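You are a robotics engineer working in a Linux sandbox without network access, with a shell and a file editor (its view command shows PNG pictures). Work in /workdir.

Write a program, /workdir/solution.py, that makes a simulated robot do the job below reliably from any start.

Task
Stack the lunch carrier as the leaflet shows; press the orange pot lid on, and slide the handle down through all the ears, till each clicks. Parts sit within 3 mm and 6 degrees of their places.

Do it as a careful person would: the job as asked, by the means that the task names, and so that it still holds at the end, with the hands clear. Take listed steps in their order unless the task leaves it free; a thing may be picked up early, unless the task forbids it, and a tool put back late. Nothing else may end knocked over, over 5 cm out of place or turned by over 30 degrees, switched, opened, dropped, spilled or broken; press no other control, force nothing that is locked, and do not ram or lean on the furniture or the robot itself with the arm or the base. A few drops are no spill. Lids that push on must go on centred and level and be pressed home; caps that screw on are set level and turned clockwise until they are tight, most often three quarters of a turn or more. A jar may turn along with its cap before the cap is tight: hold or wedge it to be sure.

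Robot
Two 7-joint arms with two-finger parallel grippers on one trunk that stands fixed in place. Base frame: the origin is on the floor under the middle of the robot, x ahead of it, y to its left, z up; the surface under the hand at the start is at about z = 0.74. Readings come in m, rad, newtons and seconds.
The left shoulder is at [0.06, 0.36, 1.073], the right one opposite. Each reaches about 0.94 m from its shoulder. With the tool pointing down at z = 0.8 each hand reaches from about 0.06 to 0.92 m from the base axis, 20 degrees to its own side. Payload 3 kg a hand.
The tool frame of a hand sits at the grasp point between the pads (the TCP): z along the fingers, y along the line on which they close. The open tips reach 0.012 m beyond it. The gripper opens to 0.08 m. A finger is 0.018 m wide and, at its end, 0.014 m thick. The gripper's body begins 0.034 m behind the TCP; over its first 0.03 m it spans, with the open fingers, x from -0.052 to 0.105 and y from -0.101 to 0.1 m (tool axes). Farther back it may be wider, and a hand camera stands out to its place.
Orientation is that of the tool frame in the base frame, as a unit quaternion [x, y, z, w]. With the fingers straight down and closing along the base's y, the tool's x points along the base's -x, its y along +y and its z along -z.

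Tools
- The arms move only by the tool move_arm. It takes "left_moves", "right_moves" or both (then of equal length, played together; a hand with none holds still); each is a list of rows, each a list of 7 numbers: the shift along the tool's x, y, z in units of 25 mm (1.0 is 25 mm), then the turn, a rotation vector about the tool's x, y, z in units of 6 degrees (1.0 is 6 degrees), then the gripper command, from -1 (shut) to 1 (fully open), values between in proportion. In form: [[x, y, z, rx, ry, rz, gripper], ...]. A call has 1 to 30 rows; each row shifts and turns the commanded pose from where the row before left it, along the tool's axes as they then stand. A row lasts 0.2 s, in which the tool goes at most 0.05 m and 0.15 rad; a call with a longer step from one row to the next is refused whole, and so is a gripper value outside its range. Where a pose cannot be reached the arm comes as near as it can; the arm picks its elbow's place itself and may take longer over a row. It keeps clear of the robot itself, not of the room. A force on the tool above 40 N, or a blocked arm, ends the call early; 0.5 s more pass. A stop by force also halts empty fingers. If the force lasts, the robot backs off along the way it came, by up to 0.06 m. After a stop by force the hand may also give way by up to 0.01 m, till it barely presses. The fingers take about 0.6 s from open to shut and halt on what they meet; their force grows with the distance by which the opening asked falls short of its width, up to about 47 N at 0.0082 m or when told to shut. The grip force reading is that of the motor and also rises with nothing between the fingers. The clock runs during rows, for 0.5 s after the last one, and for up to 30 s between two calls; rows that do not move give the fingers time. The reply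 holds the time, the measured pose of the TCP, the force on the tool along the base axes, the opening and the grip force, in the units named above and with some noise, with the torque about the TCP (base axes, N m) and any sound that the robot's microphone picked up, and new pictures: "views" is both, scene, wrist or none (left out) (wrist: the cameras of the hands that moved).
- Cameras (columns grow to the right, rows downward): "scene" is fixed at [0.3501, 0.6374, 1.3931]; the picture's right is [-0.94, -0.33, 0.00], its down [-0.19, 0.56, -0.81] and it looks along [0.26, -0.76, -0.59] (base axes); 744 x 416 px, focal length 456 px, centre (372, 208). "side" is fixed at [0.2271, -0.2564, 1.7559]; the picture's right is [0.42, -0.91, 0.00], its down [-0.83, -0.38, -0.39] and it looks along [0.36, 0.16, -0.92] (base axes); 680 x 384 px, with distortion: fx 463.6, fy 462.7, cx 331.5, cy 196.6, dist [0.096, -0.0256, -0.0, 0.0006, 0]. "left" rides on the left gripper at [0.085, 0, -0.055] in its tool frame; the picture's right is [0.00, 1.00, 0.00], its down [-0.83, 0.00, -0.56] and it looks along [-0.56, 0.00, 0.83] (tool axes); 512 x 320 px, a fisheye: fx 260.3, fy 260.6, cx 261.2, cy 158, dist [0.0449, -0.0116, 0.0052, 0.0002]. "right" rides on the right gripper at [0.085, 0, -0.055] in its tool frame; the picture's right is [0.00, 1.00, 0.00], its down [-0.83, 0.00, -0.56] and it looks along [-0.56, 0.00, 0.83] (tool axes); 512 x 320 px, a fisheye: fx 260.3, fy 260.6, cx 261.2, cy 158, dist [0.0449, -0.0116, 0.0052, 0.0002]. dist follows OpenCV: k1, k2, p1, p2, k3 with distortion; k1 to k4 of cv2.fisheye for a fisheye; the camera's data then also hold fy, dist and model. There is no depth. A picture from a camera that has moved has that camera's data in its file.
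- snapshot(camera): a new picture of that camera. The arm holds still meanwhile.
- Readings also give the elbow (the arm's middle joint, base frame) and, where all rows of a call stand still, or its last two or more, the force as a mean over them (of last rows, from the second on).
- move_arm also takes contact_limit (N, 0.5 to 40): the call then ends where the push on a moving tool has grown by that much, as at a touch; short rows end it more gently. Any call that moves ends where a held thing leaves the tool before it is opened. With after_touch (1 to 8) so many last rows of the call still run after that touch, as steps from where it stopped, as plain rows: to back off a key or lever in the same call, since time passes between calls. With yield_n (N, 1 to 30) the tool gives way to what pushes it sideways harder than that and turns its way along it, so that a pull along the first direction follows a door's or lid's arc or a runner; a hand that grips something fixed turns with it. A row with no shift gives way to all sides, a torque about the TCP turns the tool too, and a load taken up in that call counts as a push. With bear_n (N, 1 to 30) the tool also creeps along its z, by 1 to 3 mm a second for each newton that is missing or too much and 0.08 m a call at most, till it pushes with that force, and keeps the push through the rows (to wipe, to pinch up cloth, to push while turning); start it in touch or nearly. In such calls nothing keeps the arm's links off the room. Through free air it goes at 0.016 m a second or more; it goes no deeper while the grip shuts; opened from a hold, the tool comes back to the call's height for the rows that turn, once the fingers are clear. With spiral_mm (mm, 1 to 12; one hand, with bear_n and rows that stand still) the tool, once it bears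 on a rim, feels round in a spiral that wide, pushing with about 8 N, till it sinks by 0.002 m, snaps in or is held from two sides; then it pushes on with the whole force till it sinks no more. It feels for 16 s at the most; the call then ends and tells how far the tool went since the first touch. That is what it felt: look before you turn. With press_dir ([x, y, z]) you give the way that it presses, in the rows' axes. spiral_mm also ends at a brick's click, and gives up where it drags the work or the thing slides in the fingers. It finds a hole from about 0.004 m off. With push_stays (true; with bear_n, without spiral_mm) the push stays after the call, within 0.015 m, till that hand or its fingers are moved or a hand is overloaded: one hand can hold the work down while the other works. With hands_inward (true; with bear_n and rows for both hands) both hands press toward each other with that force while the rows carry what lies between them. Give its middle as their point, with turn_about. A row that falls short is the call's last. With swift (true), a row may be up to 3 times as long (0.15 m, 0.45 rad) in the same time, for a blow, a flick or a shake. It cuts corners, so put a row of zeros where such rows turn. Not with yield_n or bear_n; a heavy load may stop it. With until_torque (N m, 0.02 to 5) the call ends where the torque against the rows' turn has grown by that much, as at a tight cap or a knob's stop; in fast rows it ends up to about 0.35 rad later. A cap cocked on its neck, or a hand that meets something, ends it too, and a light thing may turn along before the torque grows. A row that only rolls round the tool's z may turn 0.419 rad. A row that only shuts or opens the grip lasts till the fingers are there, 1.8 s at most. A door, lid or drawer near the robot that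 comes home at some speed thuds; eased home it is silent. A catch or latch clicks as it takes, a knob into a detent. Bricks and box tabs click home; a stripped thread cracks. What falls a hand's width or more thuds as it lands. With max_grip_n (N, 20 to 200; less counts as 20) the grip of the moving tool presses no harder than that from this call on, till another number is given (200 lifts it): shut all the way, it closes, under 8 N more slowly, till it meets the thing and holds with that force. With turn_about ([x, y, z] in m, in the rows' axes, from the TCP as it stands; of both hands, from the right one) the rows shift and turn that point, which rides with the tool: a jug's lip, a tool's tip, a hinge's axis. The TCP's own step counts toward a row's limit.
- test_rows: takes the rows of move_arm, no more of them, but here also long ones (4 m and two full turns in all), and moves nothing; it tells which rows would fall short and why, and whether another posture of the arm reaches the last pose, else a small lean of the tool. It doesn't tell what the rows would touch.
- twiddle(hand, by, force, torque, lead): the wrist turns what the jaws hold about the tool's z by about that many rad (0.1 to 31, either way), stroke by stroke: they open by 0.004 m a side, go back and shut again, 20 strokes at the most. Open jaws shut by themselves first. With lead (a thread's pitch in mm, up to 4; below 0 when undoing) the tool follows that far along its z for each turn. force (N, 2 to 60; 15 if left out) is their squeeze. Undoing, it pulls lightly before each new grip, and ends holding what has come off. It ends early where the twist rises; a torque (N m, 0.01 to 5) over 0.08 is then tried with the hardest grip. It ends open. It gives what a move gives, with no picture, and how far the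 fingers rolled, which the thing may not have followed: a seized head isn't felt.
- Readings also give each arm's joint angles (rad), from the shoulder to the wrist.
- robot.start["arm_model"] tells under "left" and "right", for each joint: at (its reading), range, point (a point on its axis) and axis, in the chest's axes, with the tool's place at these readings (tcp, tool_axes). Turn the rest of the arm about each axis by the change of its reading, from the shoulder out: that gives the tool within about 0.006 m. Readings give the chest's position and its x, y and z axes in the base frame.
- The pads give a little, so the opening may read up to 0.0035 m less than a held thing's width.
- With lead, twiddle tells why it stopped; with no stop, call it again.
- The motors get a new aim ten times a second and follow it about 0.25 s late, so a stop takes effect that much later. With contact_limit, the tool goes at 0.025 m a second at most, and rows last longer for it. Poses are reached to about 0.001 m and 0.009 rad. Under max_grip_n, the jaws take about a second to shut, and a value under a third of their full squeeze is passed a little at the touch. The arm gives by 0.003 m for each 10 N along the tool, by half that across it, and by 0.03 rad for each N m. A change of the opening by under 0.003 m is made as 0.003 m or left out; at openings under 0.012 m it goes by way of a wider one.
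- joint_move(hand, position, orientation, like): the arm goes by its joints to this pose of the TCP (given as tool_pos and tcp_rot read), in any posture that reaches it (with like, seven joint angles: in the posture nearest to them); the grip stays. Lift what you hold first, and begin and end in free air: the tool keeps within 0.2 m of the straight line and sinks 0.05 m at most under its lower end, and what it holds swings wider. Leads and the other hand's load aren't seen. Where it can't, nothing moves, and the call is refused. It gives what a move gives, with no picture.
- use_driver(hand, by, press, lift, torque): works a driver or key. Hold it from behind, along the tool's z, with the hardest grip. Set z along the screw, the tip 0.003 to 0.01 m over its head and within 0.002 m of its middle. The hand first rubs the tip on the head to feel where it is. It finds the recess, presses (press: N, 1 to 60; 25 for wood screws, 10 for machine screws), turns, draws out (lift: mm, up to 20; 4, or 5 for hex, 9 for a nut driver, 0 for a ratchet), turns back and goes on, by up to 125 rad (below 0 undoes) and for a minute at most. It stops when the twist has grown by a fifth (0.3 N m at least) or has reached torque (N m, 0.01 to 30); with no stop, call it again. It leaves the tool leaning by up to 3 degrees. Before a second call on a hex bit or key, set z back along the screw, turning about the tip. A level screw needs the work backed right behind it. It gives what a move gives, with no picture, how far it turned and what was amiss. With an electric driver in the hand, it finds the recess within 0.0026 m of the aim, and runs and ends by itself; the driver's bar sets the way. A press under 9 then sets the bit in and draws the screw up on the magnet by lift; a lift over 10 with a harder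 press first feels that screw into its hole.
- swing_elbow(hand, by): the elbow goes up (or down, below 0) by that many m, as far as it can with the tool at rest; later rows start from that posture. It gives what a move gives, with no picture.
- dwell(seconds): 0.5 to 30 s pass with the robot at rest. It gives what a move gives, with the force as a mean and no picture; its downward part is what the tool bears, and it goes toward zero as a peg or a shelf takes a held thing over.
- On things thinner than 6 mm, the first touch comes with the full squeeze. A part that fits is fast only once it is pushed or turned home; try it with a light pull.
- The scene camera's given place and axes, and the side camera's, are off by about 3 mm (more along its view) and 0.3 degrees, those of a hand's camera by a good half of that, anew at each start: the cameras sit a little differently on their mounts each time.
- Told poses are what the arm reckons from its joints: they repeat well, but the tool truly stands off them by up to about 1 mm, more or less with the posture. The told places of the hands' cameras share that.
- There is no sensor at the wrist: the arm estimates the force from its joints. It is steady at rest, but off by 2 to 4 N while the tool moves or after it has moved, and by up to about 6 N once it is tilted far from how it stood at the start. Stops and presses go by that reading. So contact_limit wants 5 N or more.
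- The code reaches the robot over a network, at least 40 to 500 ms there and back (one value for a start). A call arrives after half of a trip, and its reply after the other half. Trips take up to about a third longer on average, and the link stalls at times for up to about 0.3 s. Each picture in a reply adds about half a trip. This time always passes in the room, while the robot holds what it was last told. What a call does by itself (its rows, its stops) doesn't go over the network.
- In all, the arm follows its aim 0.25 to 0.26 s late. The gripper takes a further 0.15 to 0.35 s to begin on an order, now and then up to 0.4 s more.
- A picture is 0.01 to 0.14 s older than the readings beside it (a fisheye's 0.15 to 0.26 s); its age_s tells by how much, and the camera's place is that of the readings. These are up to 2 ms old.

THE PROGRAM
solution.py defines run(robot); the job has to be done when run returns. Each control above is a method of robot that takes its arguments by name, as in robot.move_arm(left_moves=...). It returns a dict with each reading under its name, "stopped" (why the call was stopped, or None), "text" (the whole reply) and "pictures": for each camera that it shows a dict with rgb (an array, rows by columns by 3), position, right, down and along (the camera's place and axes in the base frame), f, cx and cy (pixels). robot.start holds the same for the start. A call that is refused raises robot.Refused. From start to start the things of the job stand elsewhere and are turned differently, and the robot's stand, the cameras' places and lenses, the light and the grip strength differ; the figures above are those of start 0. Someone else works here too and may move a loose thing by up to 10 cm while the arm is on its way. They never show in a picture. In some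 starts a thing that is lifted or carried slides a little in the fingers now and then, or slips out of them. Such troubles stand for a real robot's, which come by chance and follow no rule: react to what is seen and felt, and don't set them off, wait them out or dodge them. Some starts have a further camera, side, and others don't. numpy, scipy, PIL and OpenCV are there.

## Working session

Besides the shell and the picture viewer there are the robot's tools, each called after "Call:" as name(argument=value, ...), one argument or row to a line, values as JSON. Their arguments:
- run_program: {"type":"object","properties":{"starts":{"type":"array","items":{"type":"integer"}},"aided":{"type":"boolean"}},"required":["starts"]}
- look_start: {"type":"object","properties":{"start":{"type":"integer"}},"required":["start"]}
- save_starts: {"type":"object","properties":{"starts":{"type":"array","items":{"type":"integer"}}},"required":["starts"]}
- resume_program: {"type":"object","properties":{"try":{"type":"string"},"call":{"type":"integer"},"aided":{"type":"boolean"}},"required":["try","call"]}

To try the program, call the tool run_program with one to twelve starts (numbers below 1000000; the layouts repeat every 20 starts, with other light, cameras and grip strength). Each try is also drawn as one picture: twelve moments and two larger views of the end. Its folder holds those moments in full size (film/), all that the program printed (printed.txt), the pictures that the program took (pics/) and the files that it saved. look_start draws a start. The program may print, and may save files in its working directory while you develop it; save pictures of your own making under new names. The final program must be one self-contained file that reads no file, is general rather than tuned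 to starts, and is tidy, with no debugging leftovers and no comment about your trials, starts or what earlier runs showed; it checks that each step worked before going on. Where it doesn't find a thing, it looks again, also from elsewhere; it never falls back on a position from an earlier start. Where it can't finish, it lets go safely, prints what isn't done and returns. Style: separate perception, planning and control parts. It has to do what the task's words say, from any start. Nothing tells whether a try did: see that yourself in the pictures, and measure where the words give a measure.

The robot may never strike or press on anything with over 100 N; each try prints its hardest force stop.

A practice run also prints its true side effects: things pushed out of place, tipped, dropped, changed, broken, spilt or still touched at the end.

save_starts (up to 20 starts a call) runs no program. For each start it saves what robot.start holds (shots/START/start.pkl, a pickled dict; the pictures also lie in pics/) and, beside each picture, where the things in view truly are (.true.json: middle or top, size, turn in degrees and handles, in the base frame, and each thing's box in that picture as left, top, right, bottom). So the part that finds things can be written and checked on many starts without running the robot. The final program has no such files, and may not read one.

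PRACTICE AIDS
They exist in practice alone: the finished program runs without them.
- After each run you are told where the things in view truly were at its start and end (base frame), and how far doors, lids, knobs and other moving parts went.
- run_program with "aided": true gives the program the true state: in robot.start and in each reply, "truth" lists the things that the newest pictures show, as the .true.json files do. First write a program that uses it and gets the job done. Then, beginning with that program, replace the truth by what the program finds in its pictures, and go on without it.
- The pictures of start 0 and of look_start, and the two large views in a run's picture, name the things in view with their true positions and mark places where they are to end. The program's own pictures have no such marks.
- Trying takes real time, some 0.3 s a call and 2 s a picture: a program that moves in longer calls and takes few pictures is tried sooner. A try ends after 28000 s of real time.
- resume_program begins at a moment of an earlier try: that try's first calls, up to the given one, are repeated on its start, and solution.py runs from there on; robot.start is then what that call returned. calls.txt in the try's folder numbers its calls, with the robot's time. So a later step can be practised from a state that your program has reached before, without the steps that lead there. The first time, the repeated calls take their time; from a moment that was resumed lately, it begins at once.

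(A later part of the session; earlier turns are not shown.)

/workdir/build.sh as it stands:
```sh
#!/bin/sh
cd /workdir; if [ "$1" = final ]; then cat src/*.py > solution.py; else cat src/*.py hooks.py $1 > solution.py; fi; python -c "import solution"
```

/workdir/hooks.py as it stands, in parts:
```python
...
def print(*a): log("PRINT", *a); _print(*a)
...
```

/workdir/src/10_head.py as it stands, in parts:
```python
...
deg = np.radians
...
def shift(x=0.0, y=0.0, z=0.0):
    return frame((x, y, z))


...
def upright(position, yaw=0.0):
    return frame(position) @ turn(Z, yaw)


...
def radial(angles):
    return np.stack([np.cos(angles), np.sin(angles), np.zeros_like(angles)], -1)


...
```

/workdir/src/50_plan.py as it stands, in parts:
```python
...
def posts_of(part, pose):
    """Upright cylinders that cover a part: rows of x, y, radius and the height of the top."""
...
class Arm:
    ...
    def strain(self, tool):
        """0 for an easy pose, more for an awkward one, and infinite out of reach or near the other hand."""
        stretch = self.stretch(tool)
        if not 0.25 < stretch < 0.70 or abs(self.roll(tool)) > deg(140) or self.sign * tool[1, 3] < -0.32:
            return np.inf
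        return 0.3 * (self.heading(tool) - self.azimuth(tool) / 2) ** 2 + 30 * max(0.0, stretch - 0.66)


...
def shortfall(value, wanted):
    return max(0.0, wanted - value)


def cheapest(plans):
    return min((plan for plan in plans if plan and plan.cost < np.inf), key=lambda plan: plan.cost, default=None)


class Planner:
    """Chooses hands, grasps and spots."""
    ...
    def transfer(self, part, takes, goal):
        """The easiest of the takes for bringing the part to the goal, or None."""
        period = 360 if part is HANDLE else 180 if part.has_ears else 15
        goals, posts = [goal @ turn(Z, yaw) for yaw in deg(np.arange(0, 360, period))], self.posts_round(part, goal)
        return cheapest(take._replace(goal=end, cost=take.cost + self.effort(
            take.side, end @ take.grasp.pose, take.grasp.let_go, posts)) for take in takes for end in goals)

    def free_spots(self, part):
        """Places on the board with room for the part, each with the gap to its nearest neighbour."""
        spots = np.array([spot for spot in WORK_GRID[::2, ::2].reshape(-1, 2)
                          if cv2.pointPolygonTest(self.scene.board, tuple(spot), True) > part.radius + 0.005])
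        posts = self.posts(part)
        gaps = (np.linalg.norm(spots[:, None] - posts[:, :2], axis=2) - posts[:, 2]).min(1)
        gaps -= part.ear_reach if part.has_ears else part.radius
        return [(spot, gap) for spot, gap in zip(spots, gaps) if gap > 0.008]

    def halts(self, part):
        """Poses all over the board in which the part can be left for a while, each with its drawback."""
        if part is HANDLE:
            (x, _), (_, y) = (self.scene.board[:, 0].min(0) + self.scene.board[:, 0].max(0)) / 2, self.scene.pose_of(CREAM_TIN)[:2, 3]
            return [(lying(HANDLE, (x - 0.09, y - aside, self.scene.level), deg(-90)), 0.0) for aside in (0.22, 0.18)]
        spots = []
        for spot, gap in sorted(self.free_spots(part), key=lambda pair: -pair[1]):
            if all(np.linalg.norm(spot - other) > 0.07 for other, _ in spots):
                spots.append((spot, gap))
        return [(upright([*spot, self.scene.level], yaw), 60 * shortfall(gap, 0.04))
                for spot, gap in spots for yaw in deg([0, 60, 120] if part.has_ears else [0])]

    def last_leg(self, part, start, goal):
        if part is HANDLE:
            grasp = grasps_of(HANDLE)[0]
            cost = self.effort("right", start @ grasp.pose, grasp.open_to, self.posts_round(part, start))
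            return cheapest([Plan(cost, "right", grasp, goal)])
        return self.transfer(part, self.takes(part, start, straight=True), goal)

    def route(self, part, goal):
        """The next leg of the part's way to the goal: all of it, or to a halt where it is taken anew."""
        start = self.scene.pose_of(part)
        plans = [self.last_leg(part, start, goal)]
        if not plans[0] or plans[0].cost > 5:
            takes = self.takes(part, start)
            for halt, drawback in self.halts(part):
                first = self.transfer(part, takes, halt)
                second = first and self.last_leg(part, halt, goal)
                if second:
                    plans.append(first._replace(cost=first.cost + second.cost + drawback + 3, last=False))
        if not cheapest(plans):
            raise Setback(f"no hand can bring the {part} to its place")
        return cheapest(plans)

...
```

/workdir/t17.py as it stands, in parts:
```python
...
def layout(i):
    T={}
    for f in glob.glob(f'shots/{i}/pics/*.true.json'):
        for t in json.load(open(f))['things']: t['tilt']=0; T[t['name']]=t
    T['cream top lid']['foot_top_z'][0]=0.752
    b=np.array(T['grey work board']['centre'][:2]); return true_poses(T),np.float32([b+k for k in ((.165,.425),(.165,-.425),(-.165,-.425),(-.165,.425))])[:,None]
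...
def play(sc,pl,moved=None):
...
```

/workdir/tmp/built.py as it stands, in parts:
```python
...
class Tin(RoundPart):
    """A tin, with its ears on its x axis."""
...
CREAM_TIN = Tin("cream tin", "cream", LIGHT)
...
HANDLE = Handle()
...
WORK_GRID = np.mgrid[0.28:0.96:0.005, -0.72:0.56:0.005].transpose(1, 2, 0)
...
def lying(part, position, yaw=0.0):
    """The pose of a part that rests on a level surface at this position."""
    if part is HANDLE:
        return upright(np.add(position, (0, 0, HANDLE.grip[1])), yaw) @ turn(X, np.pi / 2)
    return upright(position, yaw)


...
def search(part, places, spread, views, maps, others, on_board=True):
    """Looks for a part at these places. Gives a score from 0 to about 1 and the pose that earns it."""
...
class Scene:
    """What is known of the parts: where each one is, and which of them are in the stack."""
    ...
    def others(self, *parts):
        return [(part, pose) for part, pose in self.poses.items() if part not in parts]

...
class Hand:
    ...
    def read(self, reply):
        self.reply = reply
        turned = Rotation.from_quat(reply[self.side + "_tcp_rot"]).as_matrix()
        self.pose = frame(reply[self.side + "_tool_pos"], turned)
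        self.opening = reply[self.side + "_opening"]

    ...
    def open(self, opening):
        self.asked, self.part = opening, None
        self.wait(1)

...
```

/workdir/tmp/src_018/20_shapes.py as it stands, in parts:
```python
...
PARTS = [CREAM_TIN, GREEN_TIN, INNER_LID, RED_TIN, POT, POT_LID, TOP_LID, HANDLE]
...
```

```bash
                    attitude = pointing_down((0, 0, 0)) @ turn(Y, lean)
                    hand.move(shift(x, y, 1.15) @ attitude @ shift(*-hand.in_tool[:3, 3]))
                    views.append(hand.look())
            if not self.calibrated:
                calibrate(views[0::2])
                calibrate(views[1::2])
                self.calibrated = True
            missing = self.scene.survey(missing, views)
            if not missing:
                break
        self.planner.blocked = []
        if self.scene.board is None:
            raise Setback("not found: " + ", ".join(map(str, missing)))

    def look_at_stack(self, height, sides):
        """Brings a hand to this height over the top tin's foot, and measures the stack from there."""
        side, tool = self.planner.reach_over(self.scene.poses[self.scene.top_tin()][:3, 3] + height * Z, sides)
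        hand = self.use(side)
        self.go_over(hand, tool)
        if not self.scene.measure_stack([hand.look()], yaw_span=16):
            raise Setback("the stack is not where it was")
        return hand

    # ---- Taking and leaving ---------------------------------------------------------------

    def approach(self, part, plan_for):
        """Brings a hand over the part and measures it there. Gives the plan that fits what is seen."""
        for _ in range(3):
            before, plan = self.scene.pose_of(part), plan_for()
            self.trying = [(plan.side, pose @ plan.grasp.pose) for pose in (before, plan.goal)]
            hand = self.use(plan.side)
            hand.asked = plan.grasp.open_to
            self.go_over(hand, self.planner.hover(part, plan.grasp))
            if not self.scene.measure_loose(part, hand.look()):
                raise Setback(f"the {part} is not where it was")
            now = self.scene.poses[part]
            gap = self.planner.clearance(now @ plan.grasp.pose, plan.grasp.open_to, self.planner.posts_round(part, now))
            if agree(before, now, *((0.015, deg(8)) if gap > 0.004 else (0.002, deg(2)))):
                return hand, plan
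        raise Setback(f"the {part} does not stand still")

    def take(self, hand, part, grasp):
        """Closes on a part that the hand is over, and lifts it clear."""
        before = self.scene.poses[part]
        near = raised(before @ grasp.pose, 0.03)
        if hand.feel_down(near, creep=0, limit=9):
            raise Setback(f"the hand met something on its way to the {part}")
        if not self.scene.measure_loose(part, hand.look()) or not agree(before, self.scene.poses[part], 0.005, deg(5)):
            raise Setback(f"the {part} has moved")
        tool = self.scene.poses[part] @ grasp.pose
        hand.move(raised(tool, 0.025))
        if hand.feel_down(tool, step=0.004, creep=0.004) and not agree(hand.pose, tool, 0.003):
            raise Setback(f"the hand met something on its way to the {part}")
        hand.shut(grasp.force)
        hand.wait(2)
        if abs(hand.opening - grasp.width) > max(0.0016, 0.12 * grasp.width):
            hand.open(grasp.open_to)
            raise Setback(f"the fingers missed the {part}")
        pose = self.scene.poses.pop(part)
        hand.part, hand.grasp, hand.held = part, grasp, inverse(grasp.pose if part is HANDLE else inverse(pose) @ hand.pose)
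        hand.move(raised(hand.pose, 0.025), step=0.01)

    def fetch(self, part, plan_for):
        """Takes the part up for the last leg of its way, after any halts on the board. Gives hand and goal."""
        for _ in range(3):
            hand, plan = self.approach(part, plan_for)
            self.take(hand, part, plan.grasp)
            if plan.last:
                return hand, plan.goal
            self.set_down(hand, plan.goal)
        raise Setback(f"the {part} does not get to its place")

    def let_go(self, hand):
        """Opens, draws back, and notes where the part was left."""
        self.scene.poses[hand.part] = hand.load_pose
        hand.open(hand.grasp.let_go)
        hand.draw_back()

    def set_down(self, hand, goal):
        """Stands the held part on the board."""
        part = hand.part
        self.go_over(hand, hand.tool_for(raised(goal, Tin.height + 0.02)))
        held = held_pose(part, hand.held, hand.look(), self.scene.others())
        hand.held = hand.held if held is None else held
        if not hand.feel_down(hand.tool_for(raised(goal, -0.004)), creep=0.012):
            hand.feel_down(raised(hand.pose, -BOARD_THICKNESS))
        if hand.load_pose[2, 3] > goal[2, 3] + (0.015 if held is None else 0.005):
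            self.planner.blocked.append((*goal[:2, 3], Tin.radius, self.scene.level + Tin.height))
            raise Setback(f"something is in the way of the {part}")
        self.let_go(hand)
        if not self.scene.measure_loose(part, hand.look()):
            raise Setback(f"the {part} is not where it was put")

    # ---- Stacking -------------------------------------------------------------------------

    def ready_base(self):
        """Measures the cream tin, and stands it better if the later steps need that."""
        def plan_for():
            goal = self.planner.base_pose()
            return self.planner.route(CREAM_TIN, self.scene.poses[CREAM_TIN] if goal is None else goal)

        for _ in range(3):
            hand, plan = self.approach(CREAM_TIN, plan_for)
            if self.planner.base_pose() is None:
                return
            self.take(hand, CREAM_TIN, plan.grasp)
            self.set_down(hand, plan.goal)
            if plan.last:
                return

    def is_seated(self, part, pose, play=0.0025):
        seat = self.scene.seat_of(part, pose)
        high, slant = (0.0035, deg(6)) if part in INNER_PARTS else (0.002, deg(2))
        return (flat_distance(pose, seat) < play and pose[2, 3] < seat[2, 3] + high and tilt_of(pose) < slant
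                and abs(wrap(yaw_of(pose) - yaw_of(seat))) < deg(2.5))

    def line_up(self, hand, goal):
        """Steers the held part, by eye, until it hangs true just over the rim that takes it. Gives its aim."""
        part, seat, views = hand.part, SEATS[hand.part], []
        rim = self.scene.poses[self.scene.top_tin()][2, 3] + Tin.height
        self.go_over(hand, hand.tool_for(at_height(goal, rim + 0.02)))
        for gap in (0.007, 0.002):
            views.append(hand.look_at_load(self.scene.others()))
            if not self.scene.measure_stack(views):
                raise Setback(f"the {seat.support} is not where it was")
            goal = self.planner.aim_of(part, goal)
            hand.feel_down(hand.tool_for(at_height(goal, rim + gap)), step=0.004, creep=0)
        if part in (POT, POT_LID):
            for gap in (0.008, 0.003):
                hand.feel_down(hand.tool_for(raised(goal, seat.entry - seat.height + gap)), step=0.004, creep=0)
        return goal

    def put_in_stack(self, hand, goal):
        """Lowers the held part into its seat and lets go once it sits there. Gives the pose at which it stays."""
        part = hand.part
        for tries_left in range(3, -1, -1):
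            goal = self.line_up(hand, goal)
            hand.feel_down(hand.tool_for(raised(goal, -0.0015)), step=0.002)
            if part not in INNER_PARTS:
                self.scene.measure_stack([hand.look_at_load(self.scene.others())])
            if self.is_seated(part, hand.load_pose):
                break
            if not tries_left:
                raise Setback(f"the {part} does not go into its seat")
        self.let_go(hand)
        pose = self.scene.measure_placed(part, self.scene.seat_of(part, goal), hand.look())
        if pose is None or not self.is_seated(part, pose):
            raise Setback(f"the {part} did not stay in its seat")
        self.scene.poses[part] = upright([*pose[:2, 3], goal[2, 3]], yaw_of(pose))

    def press_home(self, hand, part, top):
        """Presses on the middle of a part, `top` over its origin, with the shut fingertips until it clicks."""
        tool = pointing_down(self.scene.seat_of(part)[:3, 3] + (top + 0.0115) * Z, yaw_of(hand.pose))
        hand.shut()
        hand.feel_down(raised(tool, 0.006), creep=0)
        if not hand.feel_down(raised(tool, -0.012), creep=0.018):
            raise Setback(f"the {part} is not there to be pressed")
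        hand.press()
        hand.draw_back()
        if not hand.clicked:
            raise Setback(f"the {part} did not click")

    def stack_part(self, part):
        """Brings a round part into the stack."""
        if part is GREEN_TIN:
            self.ready_base()
        hand, goal = self.fetch(part, lambda: self.planner.route(part, self.scene.seat_of(part)))
        hand.clicked = False
        self.put_in_stack(hand, goal)
        if part is POT_LID:
            self.press_home(hand, part, POT_LID.height)

    # ---- The handle -----------------------------------------------------------------------

    def slide_in(self, hand):
        """Stands the held handle up beside the stack and slides it down through the ears until it rests."""
        seat = SEATS[HANDLE]
        home = self.planner.aim_of(HANDLE, upright((0, 0, 0), np.pi))
        over = raised(home, seat.entry - seat.height + 0.015)
        beside = hand.tool_for(over) @ shift(z=-0.12)
        self.go_over(hand, beside)
        for aside in [(0, 0), (0, 0), (0.004, 0), (-0.004, 0), (0, 0.005), (0, -0.005)]:
            hand.look_at_load(self.scene.others())
            self.go_over(hand, hand.tool_for(over @ shift(*aside)))
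            hand.look_at_load(self.scene.others())
            hand.feel_down(hand.tool_for(raised(over, -0.01) @ shift(*aside)), step=0.003, creep=0)
            touched = hand.feel_down(hand.tool_for(raised(home, -0.008)), step=0.003, creep=0.016, limit=8)
            if touched and abs(hand.load_pose[2, 3] - home[2, 3]) < 0.006:
                return self.let_go(hand)
            hand.rise(hand.tool_for(over)[2, 3])
        raise Setback("the handle does not go through the ears")

    def fit_handle(self, part):
        hand = self.hands["right"]
        hand.clicked = False
        if not self.scene.is_over_base(self.scene.pose_of(HANDLE)):
            self.look_at_stack(0.13, ["right"])
            self.fetch(HANDLE, lambda: self.planner.route(HANDLE, self.scene.seat_of(HANDLE)))
            self.slide_in(hand)
        grip = self.scene.poses[HANDLE][:3, 3]
        self.go_over(self.use("right"), self.planner.reach_over(grip + 0.06 * Z, ["right"])[1])
        self.press_home(hand, HANDLE, HANDLE.grip[2])

    # ---- The whole job --------------------------------------------------------------------

    def free_hands(self):
        """Leaves whatever a hand still holds on the board, and takes the hands aside."""
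        for hand in self.hands.values():
            if hand.part:
                self.set_down(hand, self.planner.resting_place(hand.side, hand.part, hand.grasp, hand.load_pose))
        for hand in self.hands.values():
            hand.park()

    def add(self, part):
        """Does the leaflet's step for a part; after a setback it looks at everything anew and tries again."""
        for number in range(self.TRIES):
            try:
                if number and self.calibrated:
                    self.free_hands()
                if number or not self.calibrated:
                    self.survey()
                self.trying = []
                (self.fit_handle if part is HANDLE else self.stack_part)(part)
                self.scene.stack.append(part)
                return True
            except Setback as setback:
                self.planner.shunned += self.trying
                print(f"Setback with the {part}: {setback}.")
        return False

    def finish(self):
        """Takes the hands clear. A part that cannot be brought to a free spot is lowered where it is."""
        for _ in range(3):
            try:
                return self.free_hands()
            except Setback as setback:
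                print(f"Setback while clearing the hands: {setback}.")
        for hand in self.hands.values():
            with contextlib.suppress(Setback):
                if hand.part:
                    hand.feel_down(at_height(hand.pose, self.scene.level), step=0.003)
                    self.let_go(hand)
                hand.park()


def run(robot):
    job = Job(robot)
    for part in SEATS:
        if not job.add(part):
            break
    job.finish()
    left = job.scene.to_stack()
    print("Not done: " + ", ".join(map(str, left)) + "." if left else "The carrier is stacked; pot lid and handle clicked.")
E
sed -i 's/^import re$/import contextlib\nimport re/' src/10_head.py
python - <<'E'
s=open('/workdir/hooks.py').read()
a=s.index('_refit = refit'); b=s.index('_print = print')
s=s[:a]+'''_refit = refit
def refit(part, guesses, views, *a):
    t = _refit(part, guesses, views, *a); TRACKS.append((ncall(), part, t, views[-1].load))
    k = [i for i, g in enumerate(guesses) if g[0] is t.expected]
    log("     fit #%d" % ncall(), part, "sup %.2f sh %.2f" % (t.support, t.share), "g", k, "d", tw(twist_between(guesses[0][0], t.pose)), "z %.1f" % (t.pose[2, 3] * 1000)); return t
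_search = search
def search(part, places, *a, **k):
    r = _search(part, places, *a, **k)
    if r[0] < 0.7 or k: log("     search", part, "%.2f" % r[0], k, None if r[1] is None else r[1][:3, 3] * 1000)
    return r
for _n in ("survey", "ready_base", "add", "take", "set_down", "put_in_stack", "press_home", "slide_in", "free_hands", "look_at_stack"):
    _wrap(Job, _n, before=lambda s, *a, n=_n: log("#%d" % ncall(), n, *[getattr(x, "side", x) for x in a if isinstance(x, (Hand, RoundPart, Handle))]))
def _off(s, pose):
    b = s.scene.poses[CREAM_TIN]; return np.r_[(pose - b)[:2, 3] * 1000, np.degrees(wrap(yaw_of(pose) - yaw_of(b), np.pi))]
_wrap(Job, "is_seated", lambda r, s, part, pose: log("   seated?", part, r, tw(twist_between(s.scene.seat_of(part, pose), pose)), "from base", _off(s, pose)))
_wrap(Hand, "feel_down", lambda r, s, t, *a: log("   feel #%d" % ncall(), r, tw(twist_between(t, s.pose)), "F", s.reply[s.side + "_ft_force"], "z %.1f" % (s.pose[2, 3] * 1000)))
_wrap(Hand, "shut", lambda r, s, *a: log("   shut", s.opening, s.reply[s.side + "_grasp_force"]))
_wrap(Scene, "survey", lambda r, s, *a: log("   found level %.1f" % (s.level * 1000), "missing", r))
_wrap(Planner, "route", lambda r, s, part, goal: log("   route", part, "%.1f" % r.cost, r.side, "last" if r.last else "halt", "lean %.0f" % np.degrees(r.grasp.lean), r.goal[:3, 3] * 1000))
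_wrap(Scene, "measure_placed", lambda r, s, part, *a: r is None and log("   placed: none"))
'''+s[b:]
open('/workdir/hooks.py','w').write(s)
E
./build.sh
cat > t17.py <<'E'
from dev import *
import json,time
arms={'left':Arm('left',[0.06,0.36,1.073]),'right':Arm('right',[0.06,-0.36,1.073])}
def layout(i):
    T={}
    for f in glob.glob(f'shots/{i}/pics/*.true.json'):
        for t in json.load(open(f))['things']: t['tilt']=0; T[t['name']]=t
    T['cream top lid']['foot_top_z'][0]=0.752
    b=np.array(T['grey work board']['centre'][:2]); return true_poses(T),np.float32([b+k for k in ((.165,.425),(.165,-.425),(-.165,-.425),(-.165,.425))])[:,None]
def gap(pl,p,part,pose): return pl.clearance(pose@p.grasp.pose,p.grasp.open_to,pl.posts_round(part,pose))*1000
def play(sc,pl,moved=None):
    out=''; ok=True
    for part in [CREAM_TIN]+list(SEATS):
        if moved and moved[0] is part: moved[1](sc,pl,part)
        goal=pl.base_pose() if part is CREAM_TIN else sc.seat_of(part)
        if goal is None: continue
        out+=f' | {part.name[:5]}'+(f' {flat_distance(goal,sc.poses[part])*1000:.0f}mm' if part is CREAM_TIN else '')
        for k in range(3):
            try: p=pl.route(part,goal)
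            except Setback: out+=' NONE'; ok=False; break
            out+=f' {p.side[0]}{p.cost:.1f}/{gap(pl,p,part,sc.poses[part]):.0f}'+(f'L{np.degrees(p.grasp.lean):.0f}' if p.grasp.lean else ''); sc.poses[part]=p.goal
            if p.last: break
        else: out+=' LOOP'; ok=False
        sc.poses[part]=goal
        if part is not CREAM_TIN: sc.stack.append(part)
    return ok,out
if __name__=='__main__':
  for i in range(20):
    sc=Scene(); sc.levels=[0.752]; sc.poses,sc.board=layout(i); pl=Planner(arms,sc); t0=time.time()
    print(i,play(sc,pl)[1],f'{time.time()-t0:.1f}s')
E
python t17.py
```

```text
Traceback (most recent call last):
  File "/workdir/t17.py", line 30, in <module>
    print(i,play(sc,pl)[1],f'{time.time()-t0:.1f}s')
            ~~~~^^^^^^^
  File "/workdir/t17.py", line 15, in play
    goal=pl.base_pose() if part is CREAM_TIN else sc.seat_of(part)
         ~~~~~~~~~~~~^^
  File "/workdir/tmp/built.py", line 1198, in base_pose
    spots = [spot for spot, _ in self.free_spots(CREAM_TIN)] + [now[:2, 3]] * on_board
                                                               ~~~~~~~~~~~~~^~~~~~~~~~
TypeError: can't multiply sequence by non-int of type 'numpy.bool'
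```

```bash
cd /workdir && sed -i 's/ + \[now\[:2, 3\]\] \* on_board/ + ([now[:2, 3]] if on_board else [])/' src/50_plan.py && ./build.sh && python t17.py
```

```text
0  | cream 32mm r0.3/50 | green r0.3/41 | yello l3.0/50 r0.0/50 | red t r0.3/50 | samba r0.0/22 | orang r0.3/13 | cream r0.0/50 | handl r0.0/48 0.7s
1  | green r0.4/26 | yello l0.5/50 | red t r0.3/50 | samba r0.0/22 | orang r0.0/19 | cream r0.3/50 | handl r0.0/48 0.2s
2  | cream 16mm r0.3/23 | green r0.3/26 | yello r0.0/50 | red t r0.0/50 | samba r0.0/21 | orang r0.3/12 | cream r0.0/50 | handl r0.0/48 0.2s
3  | cream 32mm r0.3/23 | green r0.3/26 | yello l0.7/50 | red t r0.3/50 | samba r0.2/17 | orang r0.0/22 | cream r0.0/50 | handl r0.0/48 0.2s
4  | cream 0mm r0.8/50 | green r2.1/28 | yello l4.2/47 r0.6/14 | red t r0.0/41 | samba r0.3/27 | orang r0.4/25 | cream l3.3/50 r0.3/50 | handl r0.0/48 1.1s
5  | cream 21mm r0.9/25 | green l1.9/38 | yello NONE | red t r1.3/50 | samba r0.5/19 | orang r0.5/20 | cream l3.5/50 r0.5/28 | handl r0.0/48 0.9s
6  | cream 0mm r0.3/49 | green r0.4/26 | yello l3.2/35 r0.2/27 | red t r0.3/50 | samba r0.0/50 | orang r0.0/25 | cream r0.5/50 | handl r0.0/48 0.7s
7  | cream 0mm l0.2/50 | green r0.3/21 | yello l0.0/50 | red t r0.0/40 | samba l0.0/50 | orang r0.0/30 | cream l0.0/50 | handl r0.0/48 0.2s
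8  | green r0.3/42 | yello l1.1/50 | red t r0.0/24 | samba r0.0/22 | orang r0.0/31 | cream r0.8/50 | handl r0.0/48 0.2s
9  | cream 0mm r0.3/43 | green r0.3/39 | yello l3.0/46 r0.0/45 | red t r0.1/35 | samba r0.0/23 | orang r0.0/24 | cream r0.0/50 | handl r0.0/48 0.7s
10  | cream 0mm l0.3/50 | green l0.3/42 | yello l0.0/50 | red t r0.3/50 | samba l0.0/47 | orang r0.0/27 | cream l0.0/50 | handl r0.0/48 0.3s
11  | cream 0mm r0.4/37 | green r0.3/39 | yello l3.0/35 r0.0/34 | red t r0.2/50 | samba r0.0/44 | orang r0.0/26 | cream r1.1/50 | handl r0.0/48 0.6s
12  | cream 18mm l0.0/26 | green r0.3/39 | yello l0.1/50 | red t l0.0/50 | samba l0.4/14 | orang r0.2/14 | cream r0.0/50 | handl r0.0/48 0.3s
13  | cream 0mm r0.2/46 | green r0.3/35 | yello l3.3/50 r0.1/21 | red t r0.1/35 | samba r0.0/43 | orang r0.2/19 | cream l3.0/50 r0.0/48 | handl r0.0/48 1.5s
14  | cream 0mm r0.4/50 | green r0.4/42 | yello l3.6/50 r0.1/19 | red t r0.2/50 | samba r0.3/12 | orang r0.0/30 | cream r0.0/50 | handl r0.0/48 0.5s
15  | cream 25mm r0.0/50 | green r0.3/26 | yello l0.9/35 | red t r0.3/50 | samba r0.2/15 | orang r0.0/31 | cream r0.1/50 | handl r0.0/48 0.2s
16  | cream 0mm r0.4/50 | green r0.3/23 | yello l3.1/50 r0.0/21 | red t r0.3/50 | samba r0.1/19 | orang r0.0/31 | cream r0.0/50 | handl r0.0/48 0.5s
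17  | cream 6mm r0.4/39 | green r0.4/26 | yello l3.1/50 r0.1/25 | red t r0.2/50 | samba r0.0/28 | orang r0.2/21 | cream r0.0/50 | handl r0.0/48 0.5s
18  | cream 0mm r0.3/48 | green r0.0/26 | yello l0.8/50 | red t l0.0/47 | samba r0.1/24 | orang r0.1/18 | cream r0.0/50 | handl r0.0/48 0.3s
19  | cream 40mm r0.4/23 | green r0.4/26 | yello l0.4/44 | red t r0.2/50 | samba r0.1/18 | orang r0.0/29 | cream l0.5/50 | handl r0.0/48 0.2s
```

```bash
cd /workdir && python - <<'E'
def sub(path, old, new):
    s=open(path).read(); assert s.count(old)==1,(path,old,s.count(old)); open(path,'w').write(s.replace(old,new))
sub('src/50_plan.py','''        """Places on the board with room for the part, each with the gap to its nearest neighbour."""
        spots = np.array([spot for spot in WORK_GRID[::2, ::2].reshape(-1, 2)
                          if cv2.pointPolygonTest(self.scene.board, tuple(spot), True) > part.radius + 0.005])
        posts = self.posts(part)
        gaps = (np.linalg.norm(spots[:, None] - posts[:, :2], axis=2) - posts[:, 2]).min(1)
        gaps -= part.ear_reach if part.has_ears else part.radius
        return [(spot, gap) for spot, gap in zip(spots, gaps) if gap > 0.008]
''','''        """Places on the board with room for the part, each with a drawback if it is tight or near the edge."""
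        spots, posts = WORK_GRID[::2, ::2].reshape(-1, 2), self.posts(part)
        margins = [cv2.pointPolygonTest(self.scene.board, tuple(spot), True) for spot in spots]
        gaps = (np.linalg.norm(spots[:, None] - posts[:, :2], axis=2) - posts[:, 2]).min(1)
        gaps -= part.ear_reach if part.has_ears else part.radius
        return [(spot, 60 * shortfall(gap, 0.04) + 60 * shortfall(margin, part.radius + 0.015))
                for spot, gap, margin in zip(spots, gaps, margins) if gap > 0.006 and margin > 0.027]
''')
sub('src/50_plan.py','''        for spot, gap in sorted(self.free_spots(part), key=lambda pair: -pair[1]):
            if all(np.linalg.norm(spot - other) > 0.07 for other, _ in spots):
                spots.append((spot, gap))
        return [(upright([*spot, self.scene.level], yaw), 60 * shortfall(gap, 0.04))
                for spot, gap in spots for yaw in deg([0, 60, 120] if part.has_ears else [0])]
''','''        for spot, drawback in sorted(self.free_spots(part), key=lambda pair: pair[1]):
            if all(np.linalg.norm(spot - other) > 0.035 for other, _ in spots):
                spots.append((spot, drawback))
        return [(upright([*spot, self.scene.level], yaw), drawback)
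                for spot, drawback in spots for yaw in deg([0, 90] if part.has_ears else [0])]
''')
sub('src/50_plan.py','''            for halt, drawback in self.halts(part):
                first = self.transfer(part, takes, halt)
                second = first and self.last_leg(part, halt, goal)
''','''            for halt, drawback in self.halts(part):
                if cheapest(plans) and cheapest(plans).cost < drawback + 4.5:
                    break
                first = self.transfer(part, takes, halt)
                second = first and self.last_leg(part, halt, goal)
''')
sub('src/50_plan.py','''        spots = [spot for spot, _ in self.free_spots(CREAM_TIN)] + ([now[:2, 3]] if on_board else [])
''','''        spots = [spot for spot, _ in self.free_spots(CREAM_TIN)
                 if cv2.pointPolygonTest(self.scene.board, tuple(spot), True) > Tin.radius]
        spots += [now[:2, 3]] if on_board else []
''')
sub('src/50_plan.py','0.25 < stretch < 0.70 ','0.25 < stretch < 0.705 ')
E
./build.sh; cat > t21.py <<'E'
from t17 import *
rng=np.random.default_rng(int(sys.argv[1])); L=[layout(i) for i in range(20)]
rel={p:np.array([P[p][:2,3]-b[:,0].mean(0) for P,b in L if p in P]) for p in PARTS}
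def gapto(sc,part,pose):
    a=posts_of(part,pose); b=np.vstack([posts_of(*e) for e in sc.others(part)]+[[9,9,0,0]])
    return (np.linalg.norm(a[:,None,:2]-b[:,:2],axis=2)-a[:,2:3]-b[:,2]).min()
def mover(sc,pl,part):
    for _ in range(100):
        a=rng.uniform(0,6.28); p=shift(*(rng.uniform(0.05,0.1)*radial(np.array(a)))[:2])@sc.poses[part]
        if gapto(sc,part,p)>0.005 and cv2.pointPolygonTest(sc.board,tuple(p[:2,3]),True)>0.02: sc.poses[part]=p; return
bad=0; T=[]
for n in range(int(sys.argv[2])):
    sc=Scene(); sc.levels=[0.752]; c=np.array([rng.uniform(.49,.71),rng.uniform(-.23,-.05)]); sc.board=np.float32(L[0][1]-L[0][1].mean(0)+c)
    for p in [HANDLE]+PARTS[:-1]:
        for _ in range(200):
            xy=c+rel[p][rng.integers(len(rel[p]))]+rng.normal(0,0.012 if p is not HANDLE else 0.002,2)
            pose=lying(p,[*xy,0.752],deg(-90) if p is HANDLE else rng.uniform(0,6.28))
            if gapto(sc,p,pose)>0.008: break
        sc.poses[p]=pose
    pl=Planner(arms,sc); mp=PARTS[rng.integers(8)]; t0=time.time(); ok,out=play(sc,pl,(mp,mover)); T.append(time.time()-t0)
    if not ok or 'L' in out or re.search(r'/-?[0-5]\b',out): print(n,ok,c,mp.name[:7],out,f'{T[-1]:.1f}s',flush=True)
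    bad+=not ok
print('bad',bad,'max time',max(T))
E
python t17.py | cut -c1-200 | sed -n '5,7p'; python t21.py 0 150
```

```text
4  | cream 0mm r0.8/50 | green r2.1/28 | yello l4.0/47 r0.9/18 | red t r0.0/41 | samba r0.3/27 | orang r0.4/25 | cream l3.4/50 r0.3/48 | handl r0.0/48 0.8s
5  | cream 21mm r0.9/25 | green l1.9/38 | yello l6.8/50 r1.7/7 | red t r1.3/50 | samba r0.5/19 | orang r0.5/20 | cream l3.5/50 r0.5/21 | handl r0.0/48 1.2s
6  | cream 0mm r0.3/49 | green r0.4/26 | yello l3.2/35 r0.1/18 | red t r0.3/50 | samba r0.0/50 | orang r0.0/25 | cream r0.5/50 | handl r0.0/48 0.4sTraceback (most recent call last):
  File "/workdir/t21.py", line 3, in <module>
    rel={p:np.array([P[p][:2,3]-b[:,0].mean(0) for P,b in L if p in P]) for p in PARTS}
                                                                                 ^^^^^
NameError: name 'PARTS' is not defined
```

```bash
cd /workdir && sed -i 's/^NAMES=/PARTS=[CREAM_TIN]+list(SEATS)\nNAMES=/' dev.py && python t21.py 0 150
```

```text
5 True [ 0.68 -0.07] sambal   | cream 32mm r0.2/33 | green l3.3/50 r0.0/26 | yello l3.5/50 r0.4/19 | red t r0.3/50 | samba r3.4/3 | orang r0.2/31 | cream l3.3/50 r0.3/44 | handl r0.0/48 0.8s
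6 False [ 0.71 -0.12] yellow   | cream 33mm r2.4/26 | green l12.3/21 r2.6/17 | yello NONE | red t r0.2/32 | samba r0.4/32 | orang r0.4/30 | cream r1.6/50 | handl r0.0/48 0.8s
11 True [ 0.7  -0.21] handle  | cream 0mm r1.4/50 | green r1.4/41 | yello l4.8/32L-15 r0.8/24 | red t r0.7/50 | samba r0.4/28 | orang r0.4/31 | cream r1.3/50 | handl r0.0/48 0.8s
17 True [ 0.57 -0.14] sambal   | green r0.3/22 | yello l3.9/46 r0.9/29 | red t r0.1/50 | samba r4.1/12L-15 r0.0/34 | orang r0.0/31 | cream r0.0/50 | handl r0.0/48 0.7s
22 True [ 0.71 -0.16] yellow   | cream 0mm r0.4/35 | green l5.5/38 r1.4/26 | yello l8.5/40L-15 r0.0/20 | red t r0.1/50 | samba r0.6/6 | orang r0.0/23 | cream r0.5/50 | handl r0.0/48 1.0s
27 True [ 0.49 -0.14] sambal   | cream 0mm l0.1/50 | green r0.2/26 | yello l0.0/50 | red t r0.1/50 | samba r4.4/10L-15 r0.0/40 | orang l0.0/22 | cream r0.0/50 | handl r0.0/48 0.7s
37 True [ 0.71 -0.22] orange   | cream 15mm r0.5/34 | green r1.1/30 | yello l5.1/16L-26 r0.3/30 | red t r0.5/50 | samba r0.2/44 | orang r0.2/27 | cream l3.7/50 r0.2/50 | handl r0.0/48 1.3s
55 True [ 0.68 -0.15] cream t  | cream 38mm r0.3/26 | green r1.2/26 | yello l5.3/50 r0.4/14 | red t r0.6/50 | samba r0.0/38 | orang r2.3/3 | cream l4.1/50 r0.0/47 | handl r0.0/48 0.9s
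75 True [ 0.67 -0.1 ] orange   | cream 0mm r0.4/50 | green l4.2/35 r1.1/21 | yello l5.1/50 r1.3/19 | red t r0.0/23 | samba r1.4/7 | orang r1.9/5 | cream l3.4/50 r0.4/43 | handl r0.0/48 0.7s
86 True [ 0.52 -0.06] yellow   | cream 49mm l0.0/27 | green l0.2/31 | yello l0.0/21 | red t l0.3/50 | samba l0.0/21 | orang r0.1/19 | cream l4.3/50L25 l0.0/50 | handl r0.0/48 0.4s
91 True [ 0.7 -0.2] green t  | cream 32mm r0.1/50 | green r0.1/39 | yello l4.2/32L-15 r0.3/26 | red t r0.0/50 | samba r0.2/17 | orang r0.2/19 | cream l3.4/50 r0.0/41 | handl r0.0/48 0.5s
92 True [ 0.61 -0.13] cream t  | cream 0mm r0.2/50 | green r0.6/26 | yello l4.5/50 r0.5/12 | red t r0.0/40 | samba r0.0/50 | orang r1.4/5 | cream r0.0/50 | handl r0.0/48 0.4s
111 True [ 0.68 -0.22] handle  | green r0.2/39 | yello l4.4/40L-15 r0.3/14 | red t r0.1/22 | samba r0.0/46 | orang r0.0/26 | cream r0.0/50 | handl r0.0/48 0.2s
126 True [ 0.71 -0.06] cream t  | cream 42mm r0.4/50 | green l7.2/31 r2.3/7 | yello l6.5/49 r0.9/13 | red t r0.7/44 | samba r1.2/9 | orang l4.6/13L-15 r0.5/30 | cream l3.6/50 r0.6/35 | handl r0.0/48 3.0s
147 True [ 0.68 -0.2 ] red tin  | cream 42mm r0.1/39 | green r0.1/26 | yello l4.6/50 r0.5/22 | red t r0.1/50 | samba r3.7/1 | orang r0.0/31 | cream r1.2/50 | handl r0.0/48 0.6s
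bad 1 max time 2.991363286972046
```

Call:
run_program(
  starts=[0,3,5],
  aided=true,
)

```text
start 0: the program ran to its end; ended at 706 s after 375 calls; force stops 0; side effects: none; picture: runs/019_start0/film.png
truly, at the start (base frame, m): cream rice tin middle [0.686, -0.252, 0.779], turned 72.0 degrees; green vegetable tin middle [0.676, 0.013, 0.779], turned -90.0 degrees; yellow inner lid middle [0.709, 0.178, 0.761], turned -18.0 degrees; red tempeh tin middle [0.456, 0.009, 0.779], turned 86.0 degrees; sambal pot middle [0.564, -0.122, 0.766], turned 119.0 degrees; cream top lid middle [0.491, 0.218, 0.768], turned 180.0 degrees; orange pot lid middle [0.563, -0.28, 0.757], turned 32.0 degrees; strap handle middle [0.598, -0.417, 0.76], turned -90.0 degrees; grey work board middle [0.59, -0.187, 0.746], turned -90.0 degrees
truly, at the end (base frame, m): cream rice tin middle [0.7, -0.249, 0.779], turned -5.0 degrees; green vegetable tin middle [0.7, -0.25, 0.827], turned 175.0 degrees; yellow inner lid middle [0.7, -0.249, 0.836], turned 5.0 degrees; red tempeh tin middle [0.699, -0.249, 0.875], turned -5.0 degrees; sambal pot middle [0.699, -0.25, 0.868], turned 113.0 degrees; cream top lid middle [0.699, -0.249, 0.912], turned 148.0 degrees; orange pot lid middle [0.699, -0.25, 0.88], turned -15.0 degrees; strap handle middle [0.7, -0.249, 0.877], turned 174.0 degrees
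Setback with the green tin: the cream tin slipped out of the fingers.
Setback with the orange pot lid: the orange pot lid slipped out of the fingers.
Setback with the cream top lid: the cream top lid slipped out of the fingers.
Setback with the cream top lid: the cream top lid slipped out of the fingers.
Setback with the handle: the handle slipped out of the fingers.
Setback with the handle: the handle slipped out of the fingers.
Setback with the handle: the handle is not where it was.
The carrier is stacked; pot lid and handle clicked.

start 3: the program ran to its end; ended at 453 s after 236 calls; force stops 0; side effects: none; picture: runs/019_start3/film.png
truly, at the start (base frame, m): cream rice tin middle [0.59, -0.18, 0.779], turned -90.0 degrees; green vegetable tin middle [0.635, 0.02, 0.779], turned -90.0 degrees; yellow inner lid middle [0.635, 0.175, 0.761], turned -90.0 degrees; red tempeh tin middle [0.472, 0.0, 0.779], turned 93.0 degrees; sambal pot middle [0.491, -0.111, 0.766], turned -107.0 degrees; cream top lid middle [0.47, 0.26, 0.767], turned -115.0 degrees; orange pot lid middle [0.492, -0.23, 0.757], turned 135.0 degrees; strap handle middle [0.56, -0.41, 0.76], turned -90.0 degrees; grey work board middle [0.55, -0.18, 0.746], turned -90.0 degrees
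truly, at the end (base frame, m): cream rice tin middle [0.621, -0.168, 0.779], turned -4.0 degrees; green vegetable tin middle [0.62, -0.167, 0.827], turned 176.0 degrees; yellow inner lid middle [0.62, -0.168, 0.836], turned -94.0 degrees; red tempeh tin middle [0.62, -0.168, 0.875], turned 176.0 degrees; sambal pot middle [0.62, -0.168, 0.868], turned -81.0 degrees; cream top lid middle [0.62, -0.169, 0.912], turned -131.0 degrees; orange pot lid middle [0.62, -0.168, 0.88], turned 132.0 degrees; strap handle middle [0.621, -0.168, 0.877], turned 176.0 degrees
Setback with the red tin: the red tin has moved.
The carrier is stacked; pot lid and handle clicked.

start 5: the program ran to its end; ended at 653 s after 280 calls; force stops 0; side effects: none; picture: runs/019_start5/film.png
truly, at the start (base frame, m): cream rice tin middle [0.742, -0.05, 0.779], turned -89.0 degrees; green vegetable tin middle [0.783, 0.15, 0.779], turned -89.0 degrees; yellow inner lid middle [0.781, 0.305, 0.761], turned -89.0 degrees; red tempeh tin middle [0.623, 0.148, 0.779], turned -89.0 degrees; sambal pot middle [0.63, 0.008, 0.766], turned -39.0 degrees; cream top lid middle [0.593, 0.32, 0.768], turned 7.0 degrees; orange pot lid middle [0.646, -0.128, 0.757], turned -22.0 degrees; strap handle middle [0.715, -0.281, 0.76], turned -89.0 degrees; grey work board middle [0.702, -0.051, 0.746], turned -89.0 degrees; lunch carrier leaflet middle [1.004, 0.22, 0.873], turned -88.0 degrees
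truly, at the end (base frame, m): cream rice tin middle [0.76, -0.059, 0.779], turned -5.0 degrees; green vegetable tin middle [0.76, -0.06, 0.827], turned -4.0 degrees; yellow inner lid middle [0.76, -0.06, 0.836], turned -81.0 degrees; red tempeh tin middle [0.76, -0.06, 0.875], turned -4.0 degrees; sambal pot middle [0.759, -0.06, 0.868], turned -13.0 degrees; cream top lid middle [0.76, -0.061, 0.912], turned -10.0 degrees; orange pot lid middle [0.759, -0.06, 0.88], turned -42.0 degrees; strap handle middle [0.76, -0.059, 0.877], turned 176.0 degrees
Setback with the green tin: the green tin is not where it was.
Setback with the handle: the right arm did not get where it was sent (None).
The carrier is stacked; pot lid and handle clicked.
```

```bash
cd /workdir; grep -v "fit #\|feel #" runs/019_start0/log.txt | cut -c1-170
```

```text
#0 add green tin
#0 survey
   found level 752.9 missing []
#10 ready_base
   route cream tin 0.3 right last lean 0 [ 700.  -250.   752.9]
#13 take right cream tin
   shut 0.0027 46.9
#20 set_down right
   #24 stopped in row 8 (right hand): the held thing left the tool; the comma
PRINT Setback with the green tin: the cream tin slipped out of the fingers.
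#24 free_hands
#26 survey
   found level 751.4 missing []
#36 ready_base
   route cream tin 0.0 right last lean 0 [ 698.2 -250.8  752.9]
   route green tin 0.3 right last lean 0 [ 699.1 -249.7  799.6]
#41 take right green tin
   shut 0.0029 47.8
#48 put_in_stack right
   seated? green tin True [-0.1  0.6  0.   0.3  0.1  0.6] from base [ 0.  -0.6  0.6]
   seated? green tin True [ 0.   0.7 -1.7 -0.1 -0.2  0.6] from base [-0.1 -0.7  0.6]
#59 add yellow inner lid
   route yellow inner lid 3.1 left halt lean 0 [580.   90.  751.3]
#63 take left yellow inner lid
   shut 0.0208 46.9
#70 set_down left
   #74 stopped in row 23 (left hand): the force on the tool changed by as muc
   route yellow inner lid 0.1 right last lean 0 [ 699.  -249.5  826.6]
#81 take right yellow inner lid
   shut 0.0208 47.3
#88 put_in_stack right
   seated? yellow inner lid True [0.4 0.3 0.4 0.1 0.2 0. ] from base [ 0.2 -0.3 28.2]
   seated? yellow inner lid True [ 0.4  0.2 -0.2  0.1  0.1  0. ] from base [ 0.3 -0.4 28.2]
#98 add red tin
   route red tin 0.2 right last lean 0 [ 699.1 -250.1  847.6]
#101 take right red tin
   shut 0.0029 47.0
#108 put_in_stack right
   seated? red tin True [-0.1  0.8  0.4 -0.9  0.1 -0.7] from base [-0.1  0.1 -0.1]
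   seated? red tin True [ 0.2  0.9 -1.5  0.1  0.3 -0.2] from base [0.2 0.1 0.4]
#119 add sambal pot
   route sambal pot 0.0 right last lean 0 [ 699.4 -248.3  853.9]
#122 take right sambal pot
   shut 0.0354 17.7
#129 put_in_stack right
   seated? sambal pot True [ 0.   0.1 -0.   0.  -0.1 -0. ] from base [ 0.2  0.3 -0.1]
   seated? sambal pot True [-1.3 -0.4  0.   0.  -0.3 -0. ] from base [-1.2 -0.2 -0.1]
#141 add orange pot lid
   route orange pot lid 0.2 right last lean 0 [ 697.9 -249.3  875.2]
#144 take right orange pot lid
   shut 0.0429 17.7
#151 put_in_stack right
   #152 stopped in row 4 (right hand): the held thing left the tool; the comma
PRINT Setback with the orange pot lid: the orange pot lid slipped out of the fingers.
#152 free_hands
#154 survey
   found level 751.2 missing []
   route orange pot lid 0.3 right last lean 0 [ 697.9 -249.3  875.2]
#168 take right orange pot lid
   shut 0.0433 16.7
#175 put_in_stack right
   seated? orange pot lid True [ 0.3  0.3  0.   0.1 -0.1 -0. ] from base [  0.4  -0.2 -44.4]
   seated? orange pot lid True [-0.2 -0.1 -0.1 -0.1  0.1 -0. ] from base [ -0.3   0.  -44.4]
#187 press_home right orange pot lid
   shut 0.0 36.5
   #190 stopped in row 8 (right hand): the force on the tool changed by as muc
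   #195 None heard: snap
#197 add cream top lid
   route cream top lid 0.0 right last lean 0 [ 698.  -248.9  895.6]
#200 take right cream top lid
   shut 0.0211 46.9
#207 put_in_stack right
   #208 stopped in row 4 (right hand): the held thing left the tool; the comma
PRINT Setback with the cream top lid: the cream top lid slipped out of the fingers.
#208 free_hands
#210 survey
   found level 751.2 missing []
   route cream top lid 0.1 right last lean 0 [ 698.  -248.9  895.6]
#224 take right cream top lid
   shut 0.0209 46.4
#231 put_in_stack right
   #233 stopped in row 3 (right hand): the held thing left the tool; the comma heard: thud
PRINT Setback with the cream top lid: the cream top lid slipped out of the fingers.
#233 free_hands
#235 survey
   found level 751.2 missing []
   route cream top lid 0.2 right last lean 0 [ 698.  -248.9  895.6]
#249 take right cream top lid
   shut 0.0205 47.5
#256 put_in_stack right
   seated? cream top lid True [-0.1  0.5  0.1  0.2 -0.1 -0. ] from base [  0.2   0.6 -12.9]
   seated? cream top lid True [ 0.   0.4 -0.   0.1  0.   0. ] from base [  0.3   0.5 -12.9]
#267 add handle
#267 look_at_stack
   route handle 0.0 right last lean 0 [ 698.  -249.2  969.6]
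#272 take right handle
   shut 0.0023 47.0
#279 slide_in right
   #280 stopped in row 14 (right hand): the held thing left the tool; the comm heard: thud
PRINT Setback with the handle: the handle slipped out of the fingers.
#280 free_hands
#281 survey
   found level 751.2 missing []
#291 look_at_stack
   route handle 3.0 right last lean 0 [ 697.9 -249.4  969.6]
#297 take right handle
   shut 0.0023 47.1
   #304 stopped in row 3 (right hand): the held thing left the tool; the comma
PRINT Setback with the handle: the handle slipped out of the fingers.
#304 free_hands
#306 survey
   found level 751.2 missing []
#316 look_at_stack
   route handle 3.0 right halt lean 0 [ 502.5 -469.3  758.7]
PRINT Setback with the handle: the handle is not where it was.
#322 free_hands
#324 survey
   found level 751.2 missing []
#334 look_at_stack
   route handle 0.0 right last lean 0 [ 697.8 -249.1  969.6]
#340 take right handle
   shut 0.0023 47.0
#347 slide_in right
   #358 stopped in row 18 (right hand): the force on the tool changed by as mu
#363 press_home right handle
   shut 0.0 33.8
   #366 stopped in row 9 (right hand): the force on the tool changed by as muc
   #372 None heard: snap
#374 free_hands
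PRINT The carrier is stacked; pot lid and handle clicked.
```

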